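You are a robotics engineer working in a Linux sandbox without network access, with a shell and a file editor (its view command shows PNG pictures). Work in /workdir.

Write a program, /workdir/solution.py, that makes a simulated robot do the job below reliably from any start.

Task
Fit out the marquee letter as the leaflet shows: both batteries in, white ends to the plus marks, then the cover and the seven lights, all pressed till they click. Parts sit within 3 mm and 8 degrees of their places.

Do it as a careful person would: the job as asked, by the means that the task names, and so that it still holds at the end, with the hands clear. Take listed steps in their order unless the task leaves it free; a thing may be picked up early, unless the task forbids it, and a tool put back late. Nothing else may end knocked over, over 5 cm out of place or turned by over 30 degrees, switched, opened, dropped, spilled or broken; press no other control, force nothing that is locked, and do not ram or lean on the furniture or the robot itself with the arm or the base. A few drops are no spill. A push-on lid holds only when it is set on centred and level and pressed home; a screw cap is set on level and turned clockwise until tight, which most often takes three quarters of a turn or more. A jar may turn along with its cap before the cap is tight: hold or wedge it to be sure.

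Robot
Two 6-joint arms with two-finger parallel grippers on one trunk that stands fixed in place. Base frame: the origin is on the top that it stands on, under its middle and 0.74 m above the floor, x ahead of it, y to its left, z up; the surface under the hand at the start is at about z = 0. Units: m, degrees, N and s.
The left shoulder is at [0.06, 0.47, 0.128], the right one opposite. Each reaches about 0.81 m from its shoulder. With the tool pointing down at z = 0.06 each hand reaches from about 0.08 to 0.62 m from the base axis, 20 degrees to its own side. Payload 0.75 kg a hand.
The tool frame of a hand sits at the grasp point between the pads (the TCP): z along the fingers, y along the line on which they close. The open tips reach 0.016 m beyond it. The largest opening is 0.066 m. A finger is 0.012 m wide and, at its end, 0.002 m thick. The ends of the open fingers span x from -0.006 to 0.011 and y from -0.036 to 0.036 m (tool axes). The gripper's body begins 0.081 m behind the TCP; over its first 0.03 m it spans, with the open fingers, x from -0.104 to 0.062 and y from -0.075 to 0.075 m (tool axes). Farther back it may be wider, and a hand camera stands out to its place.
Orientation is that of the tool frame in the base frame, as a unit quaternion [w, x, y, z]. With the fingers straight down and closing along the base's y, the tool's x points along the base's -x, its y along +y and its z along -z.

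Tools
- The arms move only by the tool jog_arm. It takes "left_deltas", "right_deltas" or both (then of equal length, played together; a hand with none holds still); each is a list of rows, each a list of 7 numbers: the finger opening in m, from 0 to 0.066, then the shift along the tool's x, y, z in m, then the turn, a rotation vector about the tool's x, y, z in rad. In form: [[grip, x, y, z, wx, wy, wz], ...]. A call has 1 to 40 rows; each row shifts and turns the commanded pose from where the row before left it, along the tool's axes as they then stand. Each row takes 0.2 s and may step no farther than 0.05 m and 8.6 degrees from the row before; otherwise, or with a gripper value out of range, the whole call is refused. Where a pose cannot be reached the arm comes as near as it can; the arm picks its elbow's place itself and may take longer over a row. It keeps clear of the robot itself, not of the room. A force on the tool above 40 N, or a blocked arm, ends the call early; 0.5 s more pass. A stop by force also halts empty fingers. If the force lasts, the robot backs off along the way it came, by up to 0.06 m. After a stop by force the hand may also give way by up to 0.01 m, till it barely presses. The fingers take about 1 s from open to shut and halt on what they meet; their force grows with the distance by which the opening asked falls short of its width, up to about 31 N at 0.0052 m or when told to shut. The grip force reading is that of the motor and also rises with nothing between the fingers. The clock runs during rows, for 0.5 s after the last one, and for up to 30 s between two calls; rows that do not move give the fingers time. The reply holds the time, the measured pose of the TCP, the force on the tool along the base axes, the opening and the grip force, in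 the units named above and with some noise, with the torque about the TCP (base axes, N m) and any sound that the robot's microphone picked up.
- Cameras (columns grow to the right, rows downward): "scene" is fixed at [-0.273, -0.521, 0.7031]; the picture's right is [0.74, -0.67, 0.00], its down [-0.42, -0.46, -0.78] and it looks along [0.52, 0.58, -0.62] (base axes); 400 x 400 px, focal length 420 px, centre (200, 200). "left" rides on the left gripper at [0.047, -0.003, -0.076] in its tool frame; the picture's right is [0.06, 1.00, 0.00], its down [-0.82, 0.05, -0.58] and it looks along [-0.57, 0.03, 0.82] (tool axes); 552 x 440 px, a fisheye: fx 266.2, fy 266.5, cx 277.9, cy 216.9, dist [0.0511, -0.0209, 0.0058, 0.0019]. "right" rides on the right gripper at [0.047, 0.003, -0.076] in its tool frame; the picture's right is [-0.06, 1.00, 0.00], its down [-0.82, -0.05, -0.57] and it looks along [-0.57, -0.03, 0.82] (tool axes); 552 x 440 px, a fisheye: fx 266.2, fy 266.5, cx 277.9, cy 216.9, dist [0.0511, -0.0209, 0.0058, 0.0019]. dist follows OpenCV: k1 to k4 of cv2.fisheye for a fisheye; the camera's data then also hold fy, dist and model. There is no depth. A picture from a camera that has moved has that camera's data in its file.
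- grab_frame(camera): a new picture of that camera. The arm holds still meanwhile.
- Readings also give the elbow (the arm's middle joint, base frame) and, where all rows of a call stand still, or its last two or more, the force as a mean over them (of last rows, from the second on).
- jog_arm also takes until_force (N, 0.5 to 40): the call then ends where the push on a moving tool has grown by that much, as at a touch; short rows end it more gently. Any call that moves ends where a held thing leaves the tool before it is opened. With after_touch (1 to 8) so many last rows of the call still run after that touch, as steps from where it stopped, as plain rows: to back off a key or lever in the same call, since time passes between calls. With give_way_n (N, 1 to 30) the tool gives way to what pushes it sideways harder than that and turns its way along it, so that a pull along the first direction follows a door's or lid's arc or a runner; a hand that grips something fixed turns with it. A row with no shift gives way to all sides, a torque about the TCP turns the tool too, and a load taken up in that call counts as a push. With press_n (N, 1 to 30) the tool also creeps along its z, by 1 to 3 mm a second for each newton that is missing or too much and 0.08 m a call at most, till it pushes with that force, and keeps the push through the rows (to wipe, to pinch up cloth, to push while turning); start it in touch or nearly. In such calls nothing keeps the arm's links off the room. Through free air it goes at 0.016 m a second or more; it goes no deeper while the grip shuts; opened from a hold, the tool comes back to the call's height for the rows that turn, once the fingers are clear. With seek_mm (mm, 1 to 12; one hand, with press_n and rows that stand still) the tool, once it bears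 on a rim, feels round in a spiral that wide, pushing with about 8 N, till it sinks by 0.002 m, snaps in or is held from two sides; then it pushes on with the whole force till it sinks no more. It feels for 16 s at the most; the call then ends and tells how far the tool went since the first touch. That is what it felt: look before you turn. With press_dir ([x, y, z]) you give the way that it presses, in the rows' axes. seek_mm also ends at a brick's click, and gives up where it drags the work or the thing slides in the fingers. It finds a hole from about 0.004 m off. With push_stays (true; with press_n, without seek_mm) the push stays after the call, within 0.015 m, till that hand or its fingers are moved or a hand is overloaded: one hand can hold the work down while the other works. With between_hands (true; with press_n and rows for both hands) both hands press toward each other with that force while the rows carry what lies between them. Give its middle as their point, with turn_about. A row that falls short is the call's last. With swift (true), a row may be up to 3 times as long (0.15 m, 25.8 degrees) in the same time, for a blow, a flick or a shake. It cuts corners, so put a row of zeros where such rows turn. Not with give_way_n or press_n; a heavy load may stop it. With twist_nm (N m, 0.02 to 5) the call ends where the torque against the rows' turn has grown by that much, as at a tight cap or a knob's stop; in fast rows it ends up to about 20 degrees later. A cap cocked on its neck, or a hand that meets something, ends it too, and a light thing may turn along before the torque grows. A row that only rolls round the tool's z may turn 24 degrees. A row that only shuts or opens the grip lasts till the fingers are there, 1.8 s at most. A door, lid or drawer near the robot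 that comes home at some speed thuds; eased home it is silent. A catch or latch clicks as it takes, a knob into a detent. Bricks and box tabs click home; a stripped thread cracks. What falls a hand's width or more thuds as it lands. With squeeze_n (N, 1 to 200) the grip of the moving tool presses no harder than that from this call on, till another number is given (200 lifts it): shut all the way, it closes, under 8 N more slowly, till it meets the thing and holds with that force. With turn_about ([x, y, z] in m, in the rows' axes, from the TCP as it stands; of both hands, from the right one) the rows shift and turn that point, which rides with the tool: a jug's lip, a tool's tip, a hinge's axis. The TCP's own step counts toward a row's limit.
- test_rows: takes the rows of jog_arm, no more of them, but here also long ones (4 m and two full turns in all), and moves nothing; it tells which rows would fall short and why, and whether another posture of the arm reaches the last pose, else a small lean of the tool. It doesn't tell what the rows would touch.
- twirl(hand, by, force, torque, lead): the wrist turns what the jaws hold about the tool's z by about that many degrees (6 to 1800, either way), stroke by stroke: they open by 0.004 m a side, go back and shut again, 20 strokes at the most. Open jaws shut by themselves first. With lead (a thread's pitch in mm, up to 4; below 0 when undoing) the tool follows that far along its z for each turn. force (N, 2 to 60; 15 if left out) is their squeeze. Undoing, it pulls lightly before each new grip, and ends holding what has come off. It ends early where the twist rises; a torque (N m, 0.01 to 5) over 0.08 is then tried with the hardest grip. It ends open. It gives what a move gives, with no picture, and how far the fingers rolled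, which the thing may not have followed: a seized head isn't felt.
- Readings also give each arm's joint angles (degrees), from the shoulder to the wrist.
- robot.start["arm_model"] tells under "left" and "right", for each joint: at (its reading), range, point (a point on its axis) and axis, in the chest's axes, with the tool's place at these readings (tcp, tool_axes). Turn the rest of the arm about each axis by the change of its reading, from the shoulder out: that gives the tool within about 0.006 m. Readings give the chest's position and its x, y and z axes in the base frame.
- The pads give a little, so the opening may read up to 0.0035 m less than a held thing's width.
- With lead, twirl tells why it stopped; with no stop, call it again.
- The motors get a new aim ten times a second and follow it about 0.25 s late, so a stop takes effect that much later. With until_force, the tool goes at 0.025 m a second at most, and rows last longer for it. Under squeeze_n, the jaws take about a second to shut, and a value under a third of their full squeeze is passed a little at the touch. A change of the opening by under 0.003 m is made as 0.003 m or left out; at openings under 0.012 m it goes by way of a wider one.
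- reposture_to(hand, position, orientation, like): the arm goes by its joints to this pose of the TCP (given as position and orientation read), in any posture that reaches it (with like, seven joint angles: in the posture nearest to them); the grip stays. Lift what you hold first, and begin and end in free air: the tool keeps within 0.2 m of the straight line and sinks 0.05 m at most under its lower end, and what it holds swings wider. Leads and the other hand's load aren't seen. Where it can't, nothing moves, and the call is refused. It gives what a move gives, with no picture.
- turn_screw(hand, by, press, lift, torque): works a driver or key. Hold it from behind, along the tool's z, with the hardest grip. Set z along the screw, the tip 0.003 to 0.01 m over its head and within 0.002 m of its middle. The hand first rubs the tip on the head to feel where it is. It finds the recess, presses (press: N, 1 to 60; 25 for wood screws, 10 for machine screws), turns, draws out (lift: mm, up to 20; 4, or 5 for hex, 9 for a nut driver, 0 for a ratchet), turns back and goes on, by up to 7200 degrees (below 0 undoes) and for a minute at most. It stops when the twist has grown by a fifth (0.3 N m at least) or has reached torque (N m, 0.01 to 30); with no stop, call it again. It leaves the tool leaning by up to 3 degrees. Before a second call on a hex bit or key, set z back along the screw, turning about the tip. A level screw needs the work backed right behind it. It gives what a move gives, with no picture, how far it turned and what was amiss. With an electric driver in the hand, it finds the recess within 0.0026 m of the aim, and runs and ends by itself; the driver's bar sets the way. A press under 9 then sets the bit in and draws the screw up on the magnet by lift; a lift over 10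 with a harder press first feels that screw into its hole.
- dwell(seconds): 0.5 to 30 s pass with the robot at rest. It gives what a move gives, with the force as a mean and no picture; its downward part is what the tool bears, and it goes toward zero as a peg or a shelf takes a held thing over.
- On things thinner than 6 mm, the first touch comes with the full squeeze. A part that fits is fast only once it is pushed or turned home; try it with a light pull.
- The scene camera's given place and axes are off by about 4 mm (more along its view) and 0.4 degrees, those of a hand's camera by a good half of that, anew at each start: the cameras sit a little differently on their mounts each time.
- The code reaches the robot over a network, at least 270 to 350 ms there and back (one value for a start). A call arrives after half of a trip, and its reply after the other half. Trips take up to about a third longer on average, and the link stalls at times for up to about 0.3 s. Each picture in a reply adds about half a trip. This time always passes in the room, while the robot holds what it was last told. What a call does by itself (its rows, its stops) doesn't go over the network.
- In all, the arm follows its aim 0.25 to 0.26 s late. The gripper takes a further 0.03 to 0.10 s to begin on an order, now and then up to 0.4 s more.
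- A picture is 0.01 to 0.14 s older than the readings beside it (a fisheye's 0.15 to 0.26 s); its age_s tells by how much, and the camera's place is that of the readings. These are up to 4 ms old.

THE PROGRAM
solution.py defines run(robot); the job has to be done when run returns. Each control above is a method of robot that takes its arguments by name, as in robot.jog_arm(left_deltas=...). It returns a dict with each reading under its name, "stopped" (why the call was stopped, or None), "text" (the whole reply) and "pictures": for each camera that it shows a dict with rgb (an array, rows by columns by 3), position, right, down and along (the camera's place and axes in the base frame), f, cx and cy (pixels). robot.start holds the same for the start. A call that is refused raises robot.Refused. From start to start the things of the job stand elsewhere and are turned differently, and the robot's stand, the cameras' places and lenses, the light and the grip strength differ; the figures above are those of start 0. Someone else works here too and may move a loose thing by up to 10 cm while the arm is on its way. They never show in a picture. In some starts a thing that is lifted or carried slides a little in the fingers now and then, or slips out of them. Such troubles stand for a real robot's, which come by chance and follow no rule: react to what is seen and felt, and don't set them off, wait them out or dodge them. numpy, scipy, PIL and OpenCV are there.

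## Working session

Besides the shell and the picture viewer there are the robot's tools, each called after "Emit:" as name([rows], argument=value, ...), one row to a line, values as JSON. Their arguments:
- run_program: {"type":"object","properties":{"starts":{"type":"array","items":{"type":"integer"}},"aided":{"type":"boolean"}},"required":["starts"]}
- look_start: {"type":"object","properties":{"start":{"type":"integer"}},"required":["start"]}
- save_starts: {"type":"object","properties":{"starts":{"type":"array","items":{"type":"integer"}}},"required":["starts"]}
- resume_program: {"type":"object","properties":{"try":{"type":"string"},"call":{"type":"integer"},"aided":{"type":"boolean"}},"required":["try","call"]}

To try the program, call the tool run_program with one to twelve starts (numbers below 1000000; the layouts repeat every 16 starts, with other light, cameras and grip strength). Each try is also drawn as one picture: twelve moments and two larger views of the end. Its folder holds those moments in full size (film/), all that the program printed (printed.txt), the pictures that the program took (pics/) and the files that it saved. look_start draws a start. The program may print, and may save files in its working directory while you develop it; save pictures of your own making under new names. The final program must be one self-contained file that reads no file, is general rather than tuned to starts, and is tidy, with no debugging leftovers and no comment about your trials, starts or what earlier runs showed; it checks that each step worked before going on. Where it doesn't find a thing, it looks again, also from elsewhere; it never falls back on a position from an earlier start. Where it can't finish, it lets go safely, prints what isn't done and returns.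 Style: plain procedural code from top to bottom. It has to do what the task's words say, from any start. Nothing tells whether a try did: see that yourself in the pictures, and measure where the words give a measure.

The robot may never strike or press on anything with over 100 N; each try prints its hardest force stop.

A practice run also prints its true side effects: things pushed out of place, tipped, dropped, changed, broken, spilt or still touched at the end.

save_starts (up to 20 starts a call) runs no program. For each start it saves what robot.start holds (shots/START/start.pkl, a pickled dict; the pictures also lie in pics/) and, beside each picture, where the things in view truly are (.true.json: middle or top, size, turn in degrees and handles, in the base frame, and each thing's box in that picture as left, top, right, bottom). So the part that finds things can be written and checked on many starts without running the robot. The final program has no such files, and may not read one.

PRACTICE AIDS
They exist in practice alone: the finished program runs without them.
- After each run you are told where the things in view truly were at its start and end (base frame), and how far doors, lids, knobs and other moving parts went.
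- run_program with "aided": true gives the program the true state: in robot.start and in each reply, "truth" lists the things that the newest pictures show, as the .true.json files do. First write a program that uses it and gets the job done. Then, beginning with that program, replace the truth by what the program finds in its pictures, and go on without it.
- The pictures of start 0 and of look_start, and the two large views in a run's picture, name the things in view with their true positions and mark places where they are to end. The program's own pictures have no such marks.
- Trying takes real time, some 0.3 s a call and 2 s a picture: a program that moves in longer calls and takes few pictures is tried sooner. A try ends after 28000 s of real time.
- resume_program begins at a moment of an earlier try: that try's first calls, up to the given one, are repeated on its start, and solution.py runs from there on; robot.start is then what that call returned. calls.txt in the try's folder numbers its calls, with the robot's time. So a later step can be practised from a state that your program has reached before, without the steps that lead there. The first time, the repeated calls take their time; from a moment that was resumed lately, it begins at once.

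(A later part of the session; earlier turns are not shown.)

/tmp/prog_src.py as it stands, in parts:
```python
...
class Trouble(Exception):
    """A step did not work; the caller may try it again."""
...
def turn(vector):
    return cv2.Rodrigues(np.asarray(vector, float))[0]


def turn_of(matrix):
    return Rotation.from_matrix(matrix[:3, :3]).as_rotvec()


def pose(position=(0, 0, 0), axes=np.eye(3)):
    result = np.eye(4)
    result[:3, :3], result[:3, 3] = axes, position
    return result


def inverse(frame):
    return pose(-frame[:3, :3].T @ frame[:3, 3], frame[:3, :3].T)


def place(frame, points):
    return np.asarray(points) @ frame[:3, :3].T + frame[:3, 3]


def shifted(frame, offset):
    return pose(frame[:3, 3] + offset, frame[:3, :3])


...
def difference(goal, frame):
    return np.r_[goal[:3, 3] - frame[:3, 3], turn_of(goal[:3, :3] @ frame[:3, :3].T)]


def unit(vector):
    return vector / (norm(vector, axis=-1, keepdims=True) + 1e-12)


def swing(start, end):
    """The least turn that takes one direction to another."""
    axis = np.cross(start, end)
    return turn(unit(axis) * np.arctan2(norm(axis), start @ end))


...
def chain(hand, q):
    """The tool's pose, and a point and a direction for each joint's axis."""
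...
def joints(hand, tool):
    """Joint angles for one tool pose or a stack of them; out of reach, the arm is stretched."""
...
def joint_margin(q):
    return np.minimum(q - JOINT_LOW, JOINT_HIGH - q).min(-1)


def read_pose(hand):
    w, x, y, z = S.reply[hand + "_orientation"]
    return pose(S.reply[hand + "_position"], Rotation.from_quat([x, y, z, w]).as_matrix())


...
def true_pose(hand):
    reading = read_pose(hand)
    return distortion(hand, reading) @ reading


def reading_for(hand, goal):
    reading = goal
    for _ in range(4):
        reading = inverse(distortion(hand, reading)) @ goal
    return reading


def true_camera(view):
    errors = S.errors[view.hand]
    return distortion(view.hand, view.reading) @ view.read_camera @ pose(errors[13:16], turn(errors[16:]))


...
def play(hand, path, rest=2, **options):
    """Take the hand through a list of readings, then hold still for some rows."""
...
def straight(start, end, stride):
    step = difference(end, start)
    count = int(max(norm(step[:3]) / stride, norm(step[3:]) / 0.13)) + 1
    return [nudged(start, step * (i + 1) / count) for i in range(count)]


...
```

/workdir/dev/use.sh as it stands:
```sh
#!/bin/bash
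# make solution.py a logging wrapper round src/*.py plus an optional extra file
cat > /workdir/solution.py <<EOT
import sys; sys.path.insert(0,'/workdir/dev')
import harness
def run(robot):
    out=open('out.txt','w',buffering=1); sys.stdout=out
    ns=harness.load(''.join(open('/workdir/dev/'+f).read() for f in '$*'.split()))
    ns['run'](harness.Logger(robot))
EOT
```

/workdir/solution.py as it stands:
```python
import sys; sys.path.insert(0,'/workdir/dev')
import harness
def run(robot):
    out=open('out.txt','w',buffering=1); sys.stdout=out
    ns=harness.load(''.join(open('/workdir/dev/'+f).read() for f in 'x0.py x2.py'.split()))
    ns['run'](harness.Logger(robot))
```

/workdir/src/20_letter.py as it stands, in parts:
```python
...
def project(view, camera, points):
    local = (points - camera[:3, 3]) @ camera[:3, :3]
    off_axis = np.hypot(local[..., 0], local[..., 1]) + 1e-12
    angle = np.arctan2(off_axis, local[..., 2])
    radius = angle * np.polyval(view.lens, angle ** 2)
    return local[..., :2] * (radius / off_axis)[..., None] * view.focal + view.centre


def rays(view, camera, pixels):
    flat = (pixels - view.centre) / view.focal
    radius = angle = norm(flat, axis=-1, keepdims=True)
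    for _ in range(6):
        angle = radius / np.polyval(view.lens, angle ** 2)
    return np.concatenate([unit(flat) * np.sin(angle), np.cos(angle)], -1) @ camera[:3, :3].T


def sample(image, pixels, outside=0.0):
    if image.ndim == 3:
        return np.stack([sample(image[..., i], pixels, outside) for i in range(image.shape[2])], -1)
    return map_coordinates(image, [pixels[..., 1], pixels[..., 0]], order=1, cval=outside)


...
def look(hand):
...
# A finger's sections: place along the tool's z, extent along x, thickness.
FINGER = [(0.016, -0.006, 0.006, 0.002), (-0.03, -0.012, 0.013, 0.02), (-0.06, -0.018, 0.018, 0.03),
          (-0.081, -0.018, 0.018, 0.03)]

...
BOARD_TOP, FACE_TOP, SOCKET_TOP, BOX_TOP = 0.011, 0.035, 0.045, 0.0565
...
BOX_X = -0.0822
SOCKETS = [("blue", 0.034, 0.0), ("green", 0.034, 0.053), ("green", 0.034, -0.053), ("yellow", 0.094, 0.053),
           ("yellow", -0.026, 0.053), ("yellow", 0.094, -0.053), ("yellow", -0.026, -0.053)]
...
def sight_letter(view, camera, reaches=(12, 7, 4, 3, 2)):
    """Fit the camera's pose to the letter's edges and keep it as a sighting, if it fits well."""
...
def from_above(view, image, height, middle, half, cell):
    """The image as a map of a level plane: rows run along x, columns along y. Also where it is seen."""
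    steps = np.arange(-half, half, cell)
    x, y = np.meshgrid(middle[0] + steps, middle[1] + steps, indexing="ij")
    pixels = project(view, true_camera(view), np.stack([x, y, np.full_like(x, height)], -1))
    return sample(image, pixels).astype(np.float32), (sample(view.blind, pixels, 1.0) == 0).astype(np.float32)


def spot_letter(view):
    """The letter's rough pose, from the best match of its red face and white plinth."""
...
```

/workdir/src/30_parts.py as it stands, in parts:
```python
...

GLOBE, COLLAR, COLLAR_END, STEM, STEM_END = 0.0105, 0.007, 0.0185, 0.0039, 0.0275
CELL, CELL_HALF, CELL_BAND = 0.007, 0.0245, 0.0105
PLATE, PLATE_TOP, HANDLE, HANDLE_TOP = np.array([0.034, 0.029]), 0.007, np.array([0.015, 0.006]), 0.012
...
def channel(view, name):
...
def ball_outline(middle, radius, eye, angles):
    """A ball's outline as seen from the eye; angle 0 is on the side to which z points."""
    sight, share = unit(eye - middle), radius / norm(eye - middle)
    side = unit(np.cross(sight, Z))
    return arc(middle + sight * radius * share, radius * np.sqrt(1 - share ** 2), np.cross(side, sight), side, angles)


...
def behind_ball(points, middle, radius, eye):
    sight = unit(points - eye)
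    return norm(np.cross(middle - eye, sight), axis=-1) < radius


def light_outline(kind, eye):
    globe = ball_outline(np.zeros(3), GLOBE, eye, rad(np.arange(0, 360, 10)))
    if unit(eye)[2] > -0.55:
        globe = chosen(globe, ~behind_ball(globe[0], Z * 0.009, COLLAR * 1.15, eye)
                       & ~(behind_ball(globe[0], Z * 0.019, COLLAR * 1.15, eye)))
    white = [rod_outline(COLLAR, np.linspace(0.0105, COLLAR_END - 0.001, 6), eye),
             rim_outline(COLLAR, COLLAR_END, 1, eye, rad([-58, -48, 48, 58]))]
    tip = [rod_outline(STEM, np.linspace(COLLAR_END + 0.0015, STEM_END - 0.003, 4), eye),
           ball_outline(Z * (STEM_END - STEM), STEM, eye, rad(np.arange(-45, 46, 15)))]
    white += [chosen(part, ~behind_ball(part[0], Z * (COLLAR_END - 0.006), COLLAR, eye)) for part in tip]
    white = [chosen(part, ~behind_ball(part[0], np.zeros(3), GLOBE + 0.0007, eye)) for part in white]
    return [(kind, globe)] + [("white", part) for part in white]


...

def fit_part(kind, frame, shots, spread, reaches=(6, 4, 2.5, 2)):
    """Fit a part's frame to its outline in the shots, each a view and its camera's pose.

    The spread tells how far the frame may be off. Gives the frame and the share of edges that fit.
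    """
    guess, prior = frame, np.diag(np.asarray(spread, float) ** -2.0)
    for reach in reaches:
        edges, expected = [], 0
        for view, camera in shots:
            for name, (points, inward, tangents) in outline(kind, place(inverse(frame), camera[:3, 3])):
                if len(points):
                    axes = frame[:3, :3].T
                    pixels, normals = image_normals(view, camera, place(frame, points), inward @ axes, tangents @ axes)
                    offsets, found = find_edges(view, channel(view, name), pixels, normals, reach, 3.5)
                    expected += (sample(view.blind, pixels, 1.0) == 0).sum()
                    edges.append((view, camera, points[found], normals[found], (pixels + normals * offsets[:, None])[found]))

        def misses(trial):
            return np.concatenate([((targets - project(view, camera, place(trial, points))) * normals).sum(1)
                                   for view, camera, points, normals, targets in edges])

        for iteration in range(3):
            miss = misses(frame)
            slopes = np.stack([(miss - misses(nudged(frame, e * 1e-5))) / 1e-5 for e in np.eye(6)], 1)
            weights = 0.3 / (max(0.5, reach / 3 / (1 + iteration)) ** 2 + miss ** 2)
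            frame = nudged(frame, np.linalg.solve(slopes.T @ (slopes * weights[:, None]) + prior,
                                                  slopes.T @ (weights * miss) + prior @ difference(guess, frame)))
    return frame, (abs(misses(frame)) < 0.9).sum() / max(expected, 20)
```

View /workdir/v/a.png

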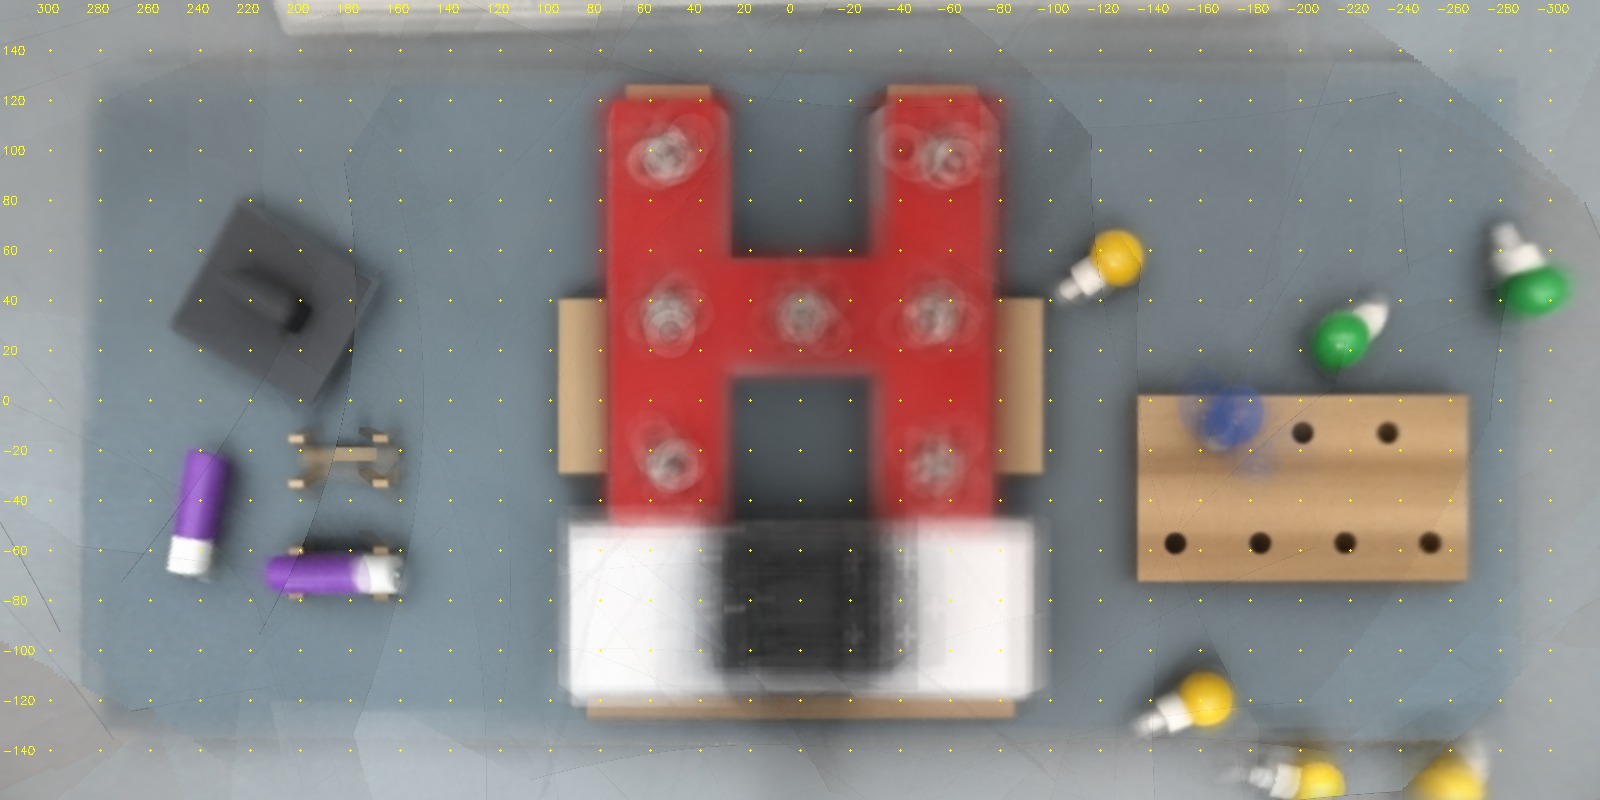

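```bash
cd /workdir/src; cat > 40_room.py <<'EOF'


# ---------------------------------------------------------------- keeping clear

# Blocks in the letter's frame: x from, x to, y from, y to, top.
BATTERY_BOX = (-0.111, -0.053, -0.034, 0.034, BOX_TOP)
BLOCKS = [(-0.134, 0.136, -0.3, 0.3, BOARD_TOP), (-0.072, 0.002, -0.267, -0.135, 0.023),
          (-0.117, -0.049, -0.092, 0.092, FACE_TOP), (0.012, 0.056, -0.03, 0.03, FACE_TOP),
          (-0.049, 0.117, 0.03, 0.076, FACE_TOP), (-0.049, 0.117, -0.076, -0.03, FACE_TOP),
          (-0.029, 0.041, 0.076, 0.097, 0.023), (-0.029, 0.041, -0.097, -0.076, 0.023),
          (0.117, 0.127, 0.036, 0.07, 0.023), (0.117, 0.127, -0.07, -0.036, 0.023),
          (-0.127, -0.117, -0.085, 0.085, 0.023), BATTERY_BOX]
BLOCKS += [(x - 0.0105, x + 0.0105, y - 0.003, y + 0.003, 0.023) for x in (-0.024, -0.069) for y in (0.168, 0.202)]
BLOCKS += [(x - 0.003, x + 0.003, 0.165, 0.205, 0.015) for x in (-0.024, -0.069)]
RACK_HOLES = [(-0.013, -0.167 - 0.034 * i) for i in range(3)] + [(-0.057, -0.15 - 0.034 * i) for i in range(4)]
LEAFLET_FOOT, LEAFLET_LEAN, LEAFLET_TOP = 0.145, rad(27), 0.27


def ground(point):
    """The height of what lies under a point."""
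    x, y, _ = place(inverse(S.letter), point)
    return max([0.0] + [top for x0, x1, y0, y1, top in BLOCKS if x0 <= x <= x1 and y0 <= y <= y1])


def part_rods(kind, frame):
    """A part as rods with round ends: two points and a radius."""
    if kind == "battery":
        rods = [(-Z * 0.019, Z * 0.019, 0.008)]
    elif kind == "cover":
        rods = [(np.array([-0.03, y, -0.003]), np.array([0.03, y, -0.003]), 0.006) for y in np.linspace(-0.025, 0.025, 6)]
        rods.append((np.array([-0.01, 0, 0.006]), np.array([0.01, 0, 0.006]), 0.008))
    else:
        rods = [(Z * 0, Z * 0, GLOBE), (Z * 0.009, Z * 0.014, COLLAR), (Z * 0.018, Z * (STEM_END - STEM), STEM)]
    return [(place(frame, a), place(frame, b), radius) for a, b, radius in rods]


def part_balls(kind, frame):
    """A part as balls: rows of x, y, z and radius."""
    return np.array([[*point, radius] for a, b, radius in part_rods(kind, frame)
                     for point in np.linspace(a, b, int(norm(b - a) / 0.009) + 2)])


def hand_balls(opening):
    """The hand as balls in the tool's frame, with more to spare the farther from the fingertips."""
    balls = []
    for side in (-1, 1):
        for z in (0.0155, 0.012, 0.008, 0.003, -0.003, -0.01, -0.02, -0.03):
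            low, high, thick = (np.interp(-z, [-row[0] for row in FINGER], [row[i] for row in FINGER]) for i in (1, 2, 3))
            balls += [(x, side * (opening / 2 + 0.0008 + y), z, 0.0005 + 0.06 * (0.016 - z))
                      for x in np.linspace(low + 0.0005, high - 0.0005, 3) for y in (0, thick - 0.001)]
        balls += [(0, side * (opening / 2 + y), z, 0.022) for y in (0.02, 0.032) for z in (-0.05, -0.07)]
    balls += [(x, y, -0.098, 0.022) for x in (-0.045, -0.015, 0.015) for y in np.linspace(-0.06, 0.06, 6)]
    balls += [(x, y, -0.11, 0.026) for x in (-0.085, -0.06) for y in (-0.015, 0.015)]
    balls += [(0.047, y, z, 0.02) for y in (-0.006, 0.006) for z in (-0.084, -0.1)]
    balls += [(0, 0, z, 0.05) for z in (-0.14, -0.17, -0.2)]
    return np.array(balls)


def rod_distance(points, a, b):
    along = b - a
    share = np.clip(((points - a) * along).sum(-1) / ((along * along).sum(-1) + 1e-12), 0, 1)
    return norm(points - a - share[..., None] * along, axis=-1)


def elbows(hand, q):
    upper = q[..., 1] + ELBOW_OFFSET
    return S.shoulder[hand] + UPPER_ARM * np.stack([np.sin(upper) * np.cos(q[..., 0]), np.sin(upper) * np.sin(q[..., 0]),
                                                    np.cos(upper)], -1)


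def robot_rods(hand):
    """The trunk, both arms' feet and the other arm."""
    other = HANDS[hand == "left"]
    tool = true_pose(other)
    elbow, wrist = elbows(other, joints(other, tool)), place(tool, -Z * HAND_LENGTH)
    rods = [(Z * 0.0, Z * 0.04, 0.058), (Z * 0.04, np.array([-0.12, 0, 0.6]), 0.04), (S.shoulder[other], elbow, 0.07),
            (elbow, wrist, 0.07), (wrist, place(tool, -Z * 0.08), 0.13)]
    for shoulder in S.shoulder.values():
        rods += [(shoulder * [1, 1, 0], shoulder, 0.075), (shoulder * [1, 1, 0] - Z * 0.14, shoulder * [1, 1, 0] - Z * 0.14, 0.19)]
    return rods


def room_distance(points, rods, blocks):
    """How far each point is from the table, the blocks and the rods, up to 0.06 m."""
    distance = np.minimum(points[:, 2], 0.06)
    low, high = points.min(0) - 0.06, points.max(0) + 0.06
    if S.letter is not None:
        local = place(inverse(S.letter), points)
        sheet = (LEAFLET_FOOT - local[:, 0]) * np.cos(LEAFLET_LEAN) + local[:, 2] * np.sin(LEAFLET_LEAN)
        distance = np.minimum(distance, np.maximum(sheet, local[:, 2] - LEAFLET_TOP))
        near = np.flatnonzero(local[:, 2] < BOX_TOP + 0.06)
        x, y, z = local[near].T
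        for x0, x1, y0, y1, top in blocks:
            gaps = np.stack([np.maximum(x0 - x, x - x1), np.maximum(y0 - y, y - y1), z - top])
            distance[near] = np.minimum(distance[near], norm(np.maximum(gaps, 0), axis=0) + np.minimum(gaps.max(0), 0))
    for a, b, radius in rods:
        if (np.maximum(a, b) + radius > low).all() and (np.minimum(a, b) - radius < high).all():
            near = np.flatnonzero(points[:, 2] < max(a[2], b[2]) + radius + 0.06)
            distance[near] = np.minimum(distance[near], rod_distance(points[near], a, b) - radius)
    return distance


def room_rods(hand, but=None):
    rods = robot_rods(hand)
    for part in S.parts + S.fitted:
        if part is not but and part is not S.held:
            rods += part_rods(part.kind, part.frame)
    if S.letter is not None:
        rods += [(place(S.letter, [x, y, 0.03]), place(S.letter, [x, y, 0.038]), 0.0095) for _, x, y in SOCKETS]
    return rods


def clearance(hand, tools, balls, rods, blocks=BLOCKS):
    """For a stack of tool poses, the least gap between the arm and the room; below 0 out of reach."""
    q = joints(hand, tools)
    gaps = np.full(len(tools), -1.0)
    usable = np.flatnonzero(joint_margin(q) > 0)
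    if len(usable):
        tools, elbow = tools[usable], elbows(hand, q[usable])[:, None]
        points = np.einsum("nij,mj->nmi", tools[:, :3, :3], balls[:, :3]) + tools[:, None, :3, 3]
        own = (rod_distance(points, S.shoulder[hand], elbow) - 0.04 - balls[:, 3]).min(1)
        wrist = (tools[:, :3, 3] - tools[:, :3, 2] * HAND_LENGTH)[:, None]
        points = np.concatenate([points, wrist + (elbow - wrist) * np.linspace(0.2, 1, 5)[:, None]], 1)
        distance = room_distance(points.reshape(-1, 3), rods, blocks).reshape(len(tools), -1)
        gaps[usable] = np.minimum(own, (distance - np.r_[balls[:, 3], [0.05] * 5]).min(1))
    return gaps


def carried_balls(hand):
    if S.held is not None and S.held.hand == hand:
        return np.vstack([hand_balls(S.opening[hand]), part_balls(S.held.kind, S.held.in_hand)])
    return hand_balls(S.opening[hand])


def by_joints(hand, start, end):
    """Tool poses from one pose to another with all joints turning evenly."""
    first, last = joints(hand, start), joints(hand, end)
    count = int(max(abs(last - first).max() / 0.11, 1))
    while True:
        path = [chain(hand, first + (last - first) * i / count)[0] for i in range(count + 1)]
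        if all(norm(step[:3]) < 0.03 and norm(step[3:]) < 0.125 for step in map(difference, path, path[1:])):
            return path[1:]
        count += 1 + count // 8


def route(hand, goal):
    """A clear way to the goal, as true tool poses: direct, over raised points or by a high one."""
    start, balls, rods = true_pose(hand), carried_balls(hand), room_rods(hand)
    ends = clearance(hand, np.array([start, goal]), balls, rods)
    ways = [[start, goal]]
    for rise in (0.04, 0.08, 0.13):
        ways += [[start, shifted(start, Z * rise), goal], [start, shifted(goal, Z * rise), goal],
                 [start, shifted(start, Z * rise), shifted(goal, Z * rise), goal]]
    for rise in (0.0, 0.05):
        for share in (0.5, 0.0, 1.0):
            waist, roll = (joints(hand, start) * (1 - share) + joints(hand, goal) * share)[[0, 5]]
            for posture in ((0, 80, 0, 100), (-25, 105, 0, 100), (10, 55, 0, 105)):
                high = chain(hand, np.r_[waist, rad(posture), roll])[0]
                ways.append([start, shifted(start, Z * rise), high, shifted(goal, Z * rise), goal])
    for wanted in (0.015, 0.006):
        for way in ways:
            path = [frame for a, b in zip(way, way[1:]) for frame in by_joints(hand, a, b)]
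            points = np.array([frame[:3, 3] for frame in path])
            needed = np.minimum(wanted, np.minimum(*(gap - 0.002 + 0.15 * norm(points - end[:3, 3], axis=1)
                                                     for gap, end in zip(ends, (start, goal)))))
            if (clearance(hand, np.array(path), balls, rods) > needed).all():
                return path
    return None


def travel(hand, goal, rest=3):
    path = route(hand, goal)
    if path is None:
        raise Trouble("no clear way for the %s hand" % hand)
    readings = [reading_for(hand, frame) for frame in path]
    if play(hand, straight(read_pose(hand), readings[0], 0.035) + readings[1:], rest):
        raise Trouble("the %s hand was stopped on its way" % hand)


def side_of(hand):
    return 1 if hand == "left" else -1


def park(hand):
    goal = pose([0.27, 0.47 * side_of(hand), 0.24], downward(0))
    if norm(true_pose(hand)[:3, 3] - goal[:3, 3]) > 0.03:
        travel(hand, goal, rest=0)


def viewpoints(hand, target, distances, pitches, rolls=(0,)):
    """Clear tool poses from which the hand's camera has the target just beyond the fingertips."""
    tools = np.array([pose(target - axes @ (CAMERA + distance * np.array([-0.3, 0, 0.95])), axes)
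                      for axes in (downward(yaw, pitch, roll) for yaw in range(0, 360, 20) for pitch in pitches for roll in rolls)
                      for distance in distances])
    tools = tools[joint_margin(joints(hand, tools)) > rad(6)]
    if not len(tools):
        return tools
    return tools[clearance(hand, tools, carried_balls(hand), room_rods(hand)) > 0.02]
EOF
cat > 50_find.py <<'EOF'


# ---------------------------------------------------------------- finding the parts

def colour_mask(view, kind):
    hsv = cv2.cvtColor(cv2.GaussianBlur(view.rgb, (3, 3), 0.7) / 255, cv2.COLOR_RGB2HSV)
    low, high, saturation = {"yellow": (36, 62, 0.66), "green": (105, 165, 0.45), "blue": (208, 242, 0.5),
                             "battery": (255, 305, 0.33)}[kind]
    mask = (hsv[..., 0] > low) & (hsv[..., 0] < high) & (hsv[..., 1] > saturation) & (hsv[..., 2] > 0.14)
    return cv2.morphologyEx(mask.astype(np.uint8), cv2.MORPH_CLOSE, np.ones((3, 3), np.uint8))


def on_level(eye, sight, height):
    return eye + sight * ((height - eye[2]) / np.minimum(sight[..., 2:], -0.05))


def in_work_area(point):
    return -0.08 < point[0] and abs(point[1]) < 0.52 and place(inverse(S.letter), point)[0] < LEAFLET_FOOT + 0.015


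def blobs(view, kind):
    """Lines of sight to the patches of a part's colour that are about its size."""
    camera = true_camera(view)
    count, labels = cv2.connectedComponents(colour_mask(view, kind))
    found = []
    for label in range(1, count):
        patch = (labels == label).astype(np.uint8)
        if patch.sum() < 25:
            continue
        depth = cv2.distanceTransform(cv2.morphologyEx(patch, cv2.MORPH_CLOSE, np.ones((5, 5), np.uint8)), cv2.DIST_L2, 5)
        pixels = np.argwhere(patch)[:, ::-1].astype(float)
        while depth.max() > 2:
            row, column = np.unravel_index(depth.argmax(), depth.shape)
            radius = depth[row, column]
            mine = pixels if kind == "battery" else pixels[norm(pixels - (column, row), axis=1) < 1.35 * radius + 1]
            sight = unit(rays(view, camera, mine).mean(0))
            point = on_level(camera[:3, 3], sight, 0.02)
            size = radius / view.focal[0] * norm(point - camera[:3, 3]) / (CELL if kind == "battery" else GLOBE)
            if 0.6 < size < 1.6 and sight[2] < -0.4 and in_work_area(point):
                found.append(SimpleNamespace(view=view, eye=camera[:3, 3], sight=sight))
            if kind == "battery":
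                break
            cv2.circle(depth, (int(column), int(row)), int(1.5 * radius), 0, -1)
    return found


def crossing(lines, height, doubt):
    """The point nearest to the lines of sight, and about at the given height."""
    normal, pull = np.outer(Z, Z) / doubt ** 2, Z * height / doubt ** 2
    for line in lines:
        across = (np.eye(3) - np.outer(line.sight, line.sight)) / 0.002 ** 2
        normal, pull = normal + across, pull + across @ line.eye
    return np.linalg.solve(normal, pull)


def gather(lines):
    """Group lines of sight that meet in one place, the best supported first."""
    groups = []
    while lines:
        eyes, sights = np.array([line.eye for line in lines]), np.array([line.sight for line in lines])
        points = np.concatenate([on_level(eyes, sights, height) for height in (0.02, 0.01, 0.03, 0.042, 0.053, 0.064)])
        misses = norm(np.cross(points[:, None] - eyes, sights), axis=-1)
        best = np.argmax(np.maximum(0, 1 - (misses / 0.008) ** 2).sum(1) - 0.2 * abs(points[:, 2] - 0.02) / 0.04)
        group = [line for line, miss in zip(lines, misses[best]) if miss < 0.008]
        lines = [line for line, miss in zip(lines, misses[best]) if miss >= 0.008]
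        groups.append((crossing(group, points[best, 2], 0.01), group))
    return groups


def heading_scores(kind, anchor, directions, shots):
    """How well a part's white end shows in each direction from the middle of its coloured body."""
    stations, flanks = ((0.0125, 0.016, 0.021, 0.025), (0.0095, 0.0095, 0.0065, 0.0065))
    if kind == "battery":
        stations, flanks = (0.021, 0.025, 0.029), (0.0095,) * 3
    scores = np.zeros(len(directions))
    for view, camera in shots:
        white, eye = channel(view, "white"), camera[:3, 3]
        spine = anchor + directions[:, None] * np.array(stations)[:, None]
        aside = unit(np.cross(directions, eye - anchor))[:, None] * np.array(flanks)[:, None]
        middle, left, right = (sample(white, project(view, camera, spine + offset)) for offset in (0, aside, -aside))
        gain = np.clip((2 * middle - left - right - abs(left - right) / 2) / (middle + 20), -0.6, 0.6)
        gain *= ~behind_ball(spine, anchor, GLOBE, eye) * (sample(view.blind, project(view, camera, spine), 1.0) == 0)
        scores += gain.mean(1)
        if kind == "battery":
            body = anchor + directions[:, None] * np.array([-0.014, -0.007, 0.007, 0.014])[:, None]
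            scores += sample(colour_mask(view, kind).astype(np.float32), project(view, camera, body)).mean(1)
    return scores


def standing_in(point, holes, height):
    """The index of the hole in which a light with its globe at this point stands, if any."""
    local = place(inverse(S.letter), point)
    for index, (x, y) in enumerate(holes):
        if np.hypot(local[0] - x, local[1] - y) < 0.006 and -0.006 < local[2] - height - COLLAR_END < 0.011:
            return index
    return None


UPRIGHT = np.diag([1.0, -1.0, -1.0])
LOOSELY = np.r_[[0.006] * 3, [0.3] * 3]


def pose_of_rod(kind, anchor, shots):
    """The frame of a light or battery whose coloured body is at the anchor, and how well it fits."""
    if kind != "battery" and (standing_in(anchor, RACK_HOLES, 0.023) is not None
                              or standing_in(anchor, [socket[1:] for socket in SOCKETS], SOCKET_TOP) is not None):
        frame, _ = fit_part(kind, pose(anchor, UPRIGHT), shots, np.r_[[0.006] * 3, [0.001] * 3], only=kind)
        return fit_part(kind, frame, shots, np.r_[[0.006] * 3, [0.001] * 3], (2,), only=kind)
    usual = 0.0 if kind == "battery" else rad(-13)
    slopes, headings = (a.ravel() for a in np.meshgrid(usual + rad([0, 15, -15, 30, -30, 48]), rad(np.arange(0, 360, 8))))
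    directions = np.c_[np.cos(slopes) * np.cos(headings), np.cos(slopes) * np.sin(headings), np.sin(slopes)]
    scores = heading_scores(kind, anchor, directions, shots) - 0.25 * abs(slopes - usual)
    fits = []
    for _ in range(2):
        direction = directions[scores.argmax()]
        scores[directions @ direction > 0.85] = -9
        guess = pose(anchor + direction * (CELL_HALF - CELL_BAND) / 2 * (kind == "battery"), swing(Z, direction))
        fits.append(fit_part(kind, guess, shots, LOOSELY, (4, 2.5, 2)))
    return fits[1] if fits[1][1] > fits[0][1] + 0.08 else fits[0]


def best_shots(views, point, count):
    """The views that show the point nearest and without the fingers in the way."""
    shots = [(view, true_camera(view)) for view in views]
    ring = point + 0.012 * np.array([X, -X, Y, -Y, 0 * X])
    shots = [(view, camera) for view, camera in shots if (sample(view.blind, project(view, camera, ring), 1.0) == 0).mean() > 0.7]
    return sorted(shots, key=lambda shot: norm(shot[1][:3, 3] - point) / max(0.1, unit(shot[1][:3, 3] - point)[2]))[:count]


def find_rods(kind, views):
    found = []
    for anchor, group in gather([line for view in views for line in blobs(view, kind)]):
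        shots = best_shots([line.view for line in group], anchor, 4)
        if shots and len(group) >= 0.3 * len(best_shots(views, anchor, 6)):
            frame, quality = pose_of_rod(kind, anchor, shots)
            if quality > 0.4 and -0.002 < frame[2, 3] < 0.08:
                found.append(SimpleNamespace(kind=kind, frame=frame, merit=quality * min(len(group), 3)))
    return found


def find_covers(views):
    """Dark plates of the cover's size, brighter round all four sides."""
    cell, middle, half = 0.002, np.array([0.25, 0.0]), 0.48
    total = weight = 0
    for view in views:
        grey, seen = from_above(view, view.rgb.mean(-1), BOARD_TOP + PLATE_TOP, middle, half, cell)
        steps = np.arange(-half, half, cell)
        eye = true_camera(view)[:3, 3]
        near = eye[2] ** 4 / ((middle[0] + steps[:, None] - eye[0]) ** 2 + (middle[1] + steps - eye[1]) ** 2 + eye[2] ** 2) ** 4
        total, weight = total + np.log(grey + 5) * seen * near, weight + seen * near
    shade = (total / (weight + 1e-9)).astype(np.float32)
    shade[weight < 1] = np.median(shade[weight >= 1])
    u, v = (np.indices((61, 61)) - 30) * cell
    scores = []
    for yaw in rad(np.arange(0, 180, 10)):
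        a, b = u * np.cos(yaw) + v * np.sin(yaw), v * np.cos(yaw) - u * np.sin(yaw)
        sides = []
        for along, across, (length, breadth) in ((a, b, PLATE), (-a, b, PLATE), (b, a, PLATE[::-1]), (-b, a, PLATE[::-1])):
            inside = (along > length - 0.01) & (along < length - 0.001) & (abs(across) < breadth - 0.002)
            outside = (along > length + 0.002) & (along < length + 0.008) & (abs(across) < breadth)
            sides.append(cv2.filter2D(shade, -1, (outside / outside.sum() - inside / inside.sum()).astype(np.float32)))
        scores.append(np.min(sides, 0) + np.mean(sides, 0))
    best, found = np.max(scores, 0), []
    for _ in range(4):
        where = np.unravel_index(best.argmax(), best.shape)
        point = np.r_[middle - half + np.array(where) * cell, 0]
        point[2] = ground(point) + PLATE_TOP
        shots = best_shots(views, point, 4)
        if best[where] > 0.2 and shots and in_work_area(point) and norm(point[:2] - place(S.letter, [BOX_X, 0, 0])[:2]) > 0.04:
            guess = pose(point, turn(Z * rad(10 * np.argmax([score[where] for score in scores]))))
            frame, quality = fit_part("cover", guess, shots, np.r_[[0.006] * 3, 0.03, 0.03, 0.2])
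            if quality > 0.35:
                found.append(SimpleNamespace(kind="cover", frame=frame, merit=quality + best[where]))
        cv2.circle(best, (int(where[1]), int(where[0])), 25, 0, -1)
    return found


def find_parts(kind, views):
    found = sorted(find_covers(views) if kind == "cover" else find_rods(kind, views), key=lambda part: -part.merit)
    kept = []
    for part in found:
        if all(norm(part.frame[:3, 3] - other.frame[:3, 3]) > 0.012 for other in kept + S.fitted if other.kind == kind):
            kept.append(part)
    return kept


def look_from(hand, tool):
    """Go there and take a picture; if it shows the letter, learn from that as well."""
    travel(hand, tool)
    view = look(hand)
    sight_letter(view, true_camera(view))
    return view


def meet_letter(hand):
    """Find the letter with this hand's camera, then see it from many postures to learn the arm's errors."""
    side = side_of(hand)
    for x, y, yaw in ((0.24, 0.08, -30), (0.24, 0.2, -80), (0.2, 0.0, -60), (0.3, 0.1, -120), (0.22, 0.3, -60)):
        travel(hand, pose([x, y * side, 0.25], downward(yaw * side, -12)))
        view = look(hand)
        guess = spot_letter(view)
        if guess is not None:
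            S.letter = S.letter if S.sightings else guess
            if sight_letter(view, S.letter @ inverse(guess) @ true_camera(view), (20, 12, 7, 4, 3, 2)):
                break
    else:
        raise Trouble("the %s camera does not find the letter" % hand)
    views = [view]
    tools = viewpoints(hand, place(S.letter, [0, 0, FACE_TOP]), (0.2, 0.27, 0.34), (-25, -5, 20, 40), (-20, 0, 20))
    tools = tools[tools[:, 2, 3] > 0.12]
    postures = joints(hand, tools) * [3, 1.5, 1.5, 1, 1, 0.4]
    novelty = norm(postures - joints(hand, view.reading) * [3, 1.5, 1.5, 1, 1, 0.4], axis=1)
    while len(views) < 9 and novelty.max() > 0:
        best = novelty.argmax()
        novelty = np.minimum(novelty, norm(postures - postures[best], axis=1))
        if route(hand, tools[best]) is not None:
            travel(hand, tools[best])
            view = look(hand)
            sight_letter(view, true_camera(view), (30, 20, 12, 7, 4, 3, 2)[min(len(views) - 1, 2):])
            views.append(view)
    return views


def scan_side(hand):
    """Pictures that cover the table on this hand's side."""
    views = []
    for x, y in ((0.37, 0.17), (0.33, 0.33), (0.21, 0.33), (0.23, 0.2), (0.1, 0.2)):
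        tools = viewpoints(hand, np.array([x, y * side_of(hand), 0.01]), (0.28,), (-20, -5, 10))
        if len(tools):
            effort = abs(joints(hand, tools) - joints(hand, read_pose(hand))).sum(1) * 0.15 - tools[:, 2, 3] * 30
            views.append(look_from(hand, tools[effort.argmin()]))
    return views
EOF
python3 - <<'EOF'
s=open('30_parts.py').read()
s=s.replace("reaches=(6, 4, 2.5, 2)):","reaches=(6, 4, 2.5, 2), only=None):").replace("                if len(points):","                if len(points) and only in (None, name):")
s=s.replace("0.0105, 0.007, 0.0185, 0.0039, 0.0275","0.0105, 0.007, 0.0177, 0.0039, 0.0275").replace("ball_outline(np.zeros(3), GLOBE, eye","ball_outline(np.zeros(3), GLOBE - 0.0003, eye")
open('30_parts.py','w').write(s)
s=open('20_letter.py').read()
s=s.replace("FINGER = [(0.016, -0.006, 0.006, 0.002), (-0.03, -0.012, 0.013, 0.02), (-0.06, -0.018, 0.018, 0.03),\n          (-0.081, -0.018, 0.018, 0.03)]","FINGER = [(0.016, -0.0045, 0.0075, 0.002), (-0.03, -0.01, 0.014, 0.02), (-0.06, -0.016, 0.02, 0.045),\n          (-0.081, -0.016, 0.02, 0.045)]")
open('20_letter.py','w').write(s)
EOF
cat > /workdir/dev/x0.py <<'EOF'
def begin(robot):
    S.robot, S.reply, S.clicks, S.sightings, S.filled = robot, robot.start, 0, [], set()
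    S.letter, S.parts, S.fitted, S.held = None, [], [], None
    chest = pose(robot.start["chest position"], np.array(robot.start["chest axes"]).T)
    S.shoulder = {h: place(chest, robot.start["arm_model"][h]["point"][1]) for h in HANDS}
    S.errors = {h: np.zeros(len(ARM_SPREAD)) for h in HANDS}
    S.lag = {h: np.zeros(6) for h in HANDS}
    S.opening = {h: 0.066 for h in HANDS}
    np.set_printoptions(precision=2,suppress=True,linewidth=200)
def dump(name,**kw):
    import pickle; pickle.dump(dict({k:v for k,v in vars(S).items() if k!='robot'},**kw),open(name,'wb'))
EOF
cat > /workdir/dev/x3.py <<'EOF'
def run(robot):
    begin(robot); views=[]
    park('left')
    for h in ('right','left'):
        views+=meet_letter(h); views+=scan_side(h); park(h)
        print(h,len(views),len(S.sightings),S.letter[:3,3]*1000,np.degrees(turn_of(S.letter)),S.errors[h][:3]*1000,np.degrees(S.errors[h][3:13]),S.errors[h][13:16]*1000,np.degrees(S.errors[h][16:]))
    r=np.array([difference(S.letter@v.seen_from,true_camera(v)) for v in S.sightings]); print(r[:,:3].std(0)*1000,np.degrees(r[:,3:].std(0)))
    for v in views: v.rgb=v.rgb.astype(np.uint8); v.blind=v.blind.astype(np.uint8); v.channels={}
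    dump('state.pkl',views=views)
EOF
/workdir/dev/use.sh x0.py x3.py; df -h /workdir | tail -1
```

```text
/dev/vda        252G  1.7G   80G   3% /
```

Emit:
run_program(starts=[1,2])

```text
start 1: the program crashed; ended at 8 s after 3 calls; force stops 0; side effects: none; picture: runs/009_start1/film.png
truly, at the start (base frame, m): purple battery middle [0.288, 0.248, 0.018], turned 97.0 degrees; purple battery middle [0.287, 0.13, 0.018], turned -113.0 degrees; battery cover middle [0.358, 0.214, 0.021], turned 39.0 degrees; yellow globe light middle [0.315, -0.26, 0.02], turned 83.0 degrees; yellow globe light middle [0.319, -0.169, 0.02], turned -136.0 degrees; yellow globe light middle [0.235, -0.218, 0.032], turned -90.0 degrees; yellow globe light middle [0.132, -0.29, 0.009], turned 171.0 degrees; green globe light middle [0.367, -0.273, 0.02], turned 116.0 degrees; green globe light middle [0.182, -0.174, 0.02], turned 71.0 degrees; blue globe light middle [0.38, -0.124, 0.02], turned 46.0 degrees; red marquee letter middle [0.292, 0.0, 0.034], turned -90.0 degrees; marquee work board middle [0.293, 0.0, 0.012], turned -90.0 degrees; marquee leaflet middle [0.575, -0.084, 0.133], turned -93.0 degrees
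truly, at the end (base frame, m): purple battery middle [0.288, 0.248, 0.018], turned 97.0 degrees; purple battery middle [0.287, 0.13, 0.018], turned -113.0 degrees; battery cover middle [0.358, 0.214, 0.021], turned 39.0 degrees; yellow globe light middle [0.315, -0.26, 0.02], turned 83.0 degrees; yellow globe light middle [0.319, -0.169, 0.02], turned -136.0 degrees; yellow globe light middle [0.235, -0.218, 0.032], turned -90.0 degrees; yellow globe light middle [0.132, -0.29, 0.009], turned 171.0 degrees; green globe light middle [0.367, -0.273, 0.02], turned 116.0 degrees; green globe light middle [0.182, -0.174, 0.02], turned 71.0 degrees; blue globe light middle [0.38, -0.124, 0.02], turned 46.0 degrees; red marquee letter middle [0.292, 0.0, 0.034], turned -90.0 degrees; marquee work board middle [0.293, 0.0, 0.012], turned -90.0 degrees; marquee leaflet middle [0.575, -0.084, 0.133], turned -93.0 degrees
Traceback (most recent call last):
  File "solution.py", line 6, in run
    ns['run'](harness.Logger(robot))
    ~~~~~~~~~^^^^^^^^^^^^^^^^^^^^^^^
  File "/workdir/runs/009_start1/prog_src.py", line 997, in run
    views+=meet_letter(h); views+=scan_side(h); park(h)
           ~~~~~~~~~~~^^^
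  File "/workdir/runs/009_start1/prog_src.py", line 961, in meet_letter
    while len(views) < 9 and novelty.max() > 0:
                             ~~~~~~~~~~~^^
ValueError: zero-size array to reduction operation maximum which has no identity

start 2: the program crashed; ended at 6 s after 3 calls; force stops 0; side effects: none; picture: runs/009_start2/film.png
truly, at the start (base frame, m): purple battery middle [0.188, 0.187, 0.007], turned -100.0 degrees; purple battery middle [0.337, 0.087, 0.018], turned 68.0 degrees; battery cover middle [0.412, 0.108, 0.021], turned 31.0 degrees; yellow globe light middle [0.243, -0.151, 0.02], turned -86.0 degrees; yellow globe light middle [0.329, -0.251, 0.032], turned -90.0 degrees; yellow globe light middle [0.254, -0.253, 0.02], turned 142.0 degrees; yellow globe light middle [0.176, -0.298, 0.009], turned -141.0 degrees; green globe light middle [0.201, -0.179, 0.015], turned 164.0 degrees; green globe light middle [0.231, -0.227, 0.02], turned 7.0 degrees; blue globe light middle [0.366, -0.209, 0.02], turned 149.0 degrees; red marquee letter middle [0.342, -0.05, 0.034], turned -90.0 degrees; marquee work board middle [0.343, -0.05, 0.012], turned -90.0 degrees
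truly, at the end (base frame, m): purple battery middle [0.188, 0.187, 0.007], turned -100.0 degrees; purple battery middle [0.337, 0.087, 0.018], turned 68.0 degrees; battery cover middle [0.412, 0.108, 0.021], turned 31.0 degrees; yellow globe light middle [0.243, -0.151, 0.02], turned -86.0 degrees; yellow globe light middle [0.329, -0.251, 0.032], turned -90.0 degrees; yellow globe light middle [0.254, -0.253, 0.02], turned 142.0 degrees; yellow globe light middle [0.176, -0.298, 0.009], turned -141.0 degrees; green globe light middle [0.201, -0.179, 0.015], turned 164.0 degrees; green globe light middle [0.231, -0.227, 0.02], turned 7.0 degrees; blue globe light middle [0.366, -0.209, 0.02], turned 149.0 degrees; red marquee letter middle [0.342, -0.05, 0.034], turned -90.0 degrees; marquee work board middle [0.343, -0.05, 0.012], turned -90.0 degrees; marquee leaflet middle [0.617, -0.023, 0.133], turned -94.0 degrees
Traceback (most recent call last):
  File "solution.py", line 6, in run
    ns['run'](harness.Logger(robot))
    ~~~~~~~~~^^^^^^^^^^^^^^^^^^^^^^^
  File "/workdir/runs/009_start2/prog_src.py", line 997, in run
    views+=meet_letter(h); views+=scan_side(h); park(h)
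           ~~~~~~~~~~~^^^
  File "/workdir/runs/009_start2/prog_src.py", line 961, in meet_letter
    while len(views) < 9 and novelty.max() > 0:
                             ~~~~~~~~~~~^^
ValueError: zero-size array to reduction operation maximum which has no identity
```

```bash
cd /workdir; cat runs/009*/out.txt; du -sh runs/009*
```

```text
7.3M	runs/009_start1
7.2M	runs/009_start2
```

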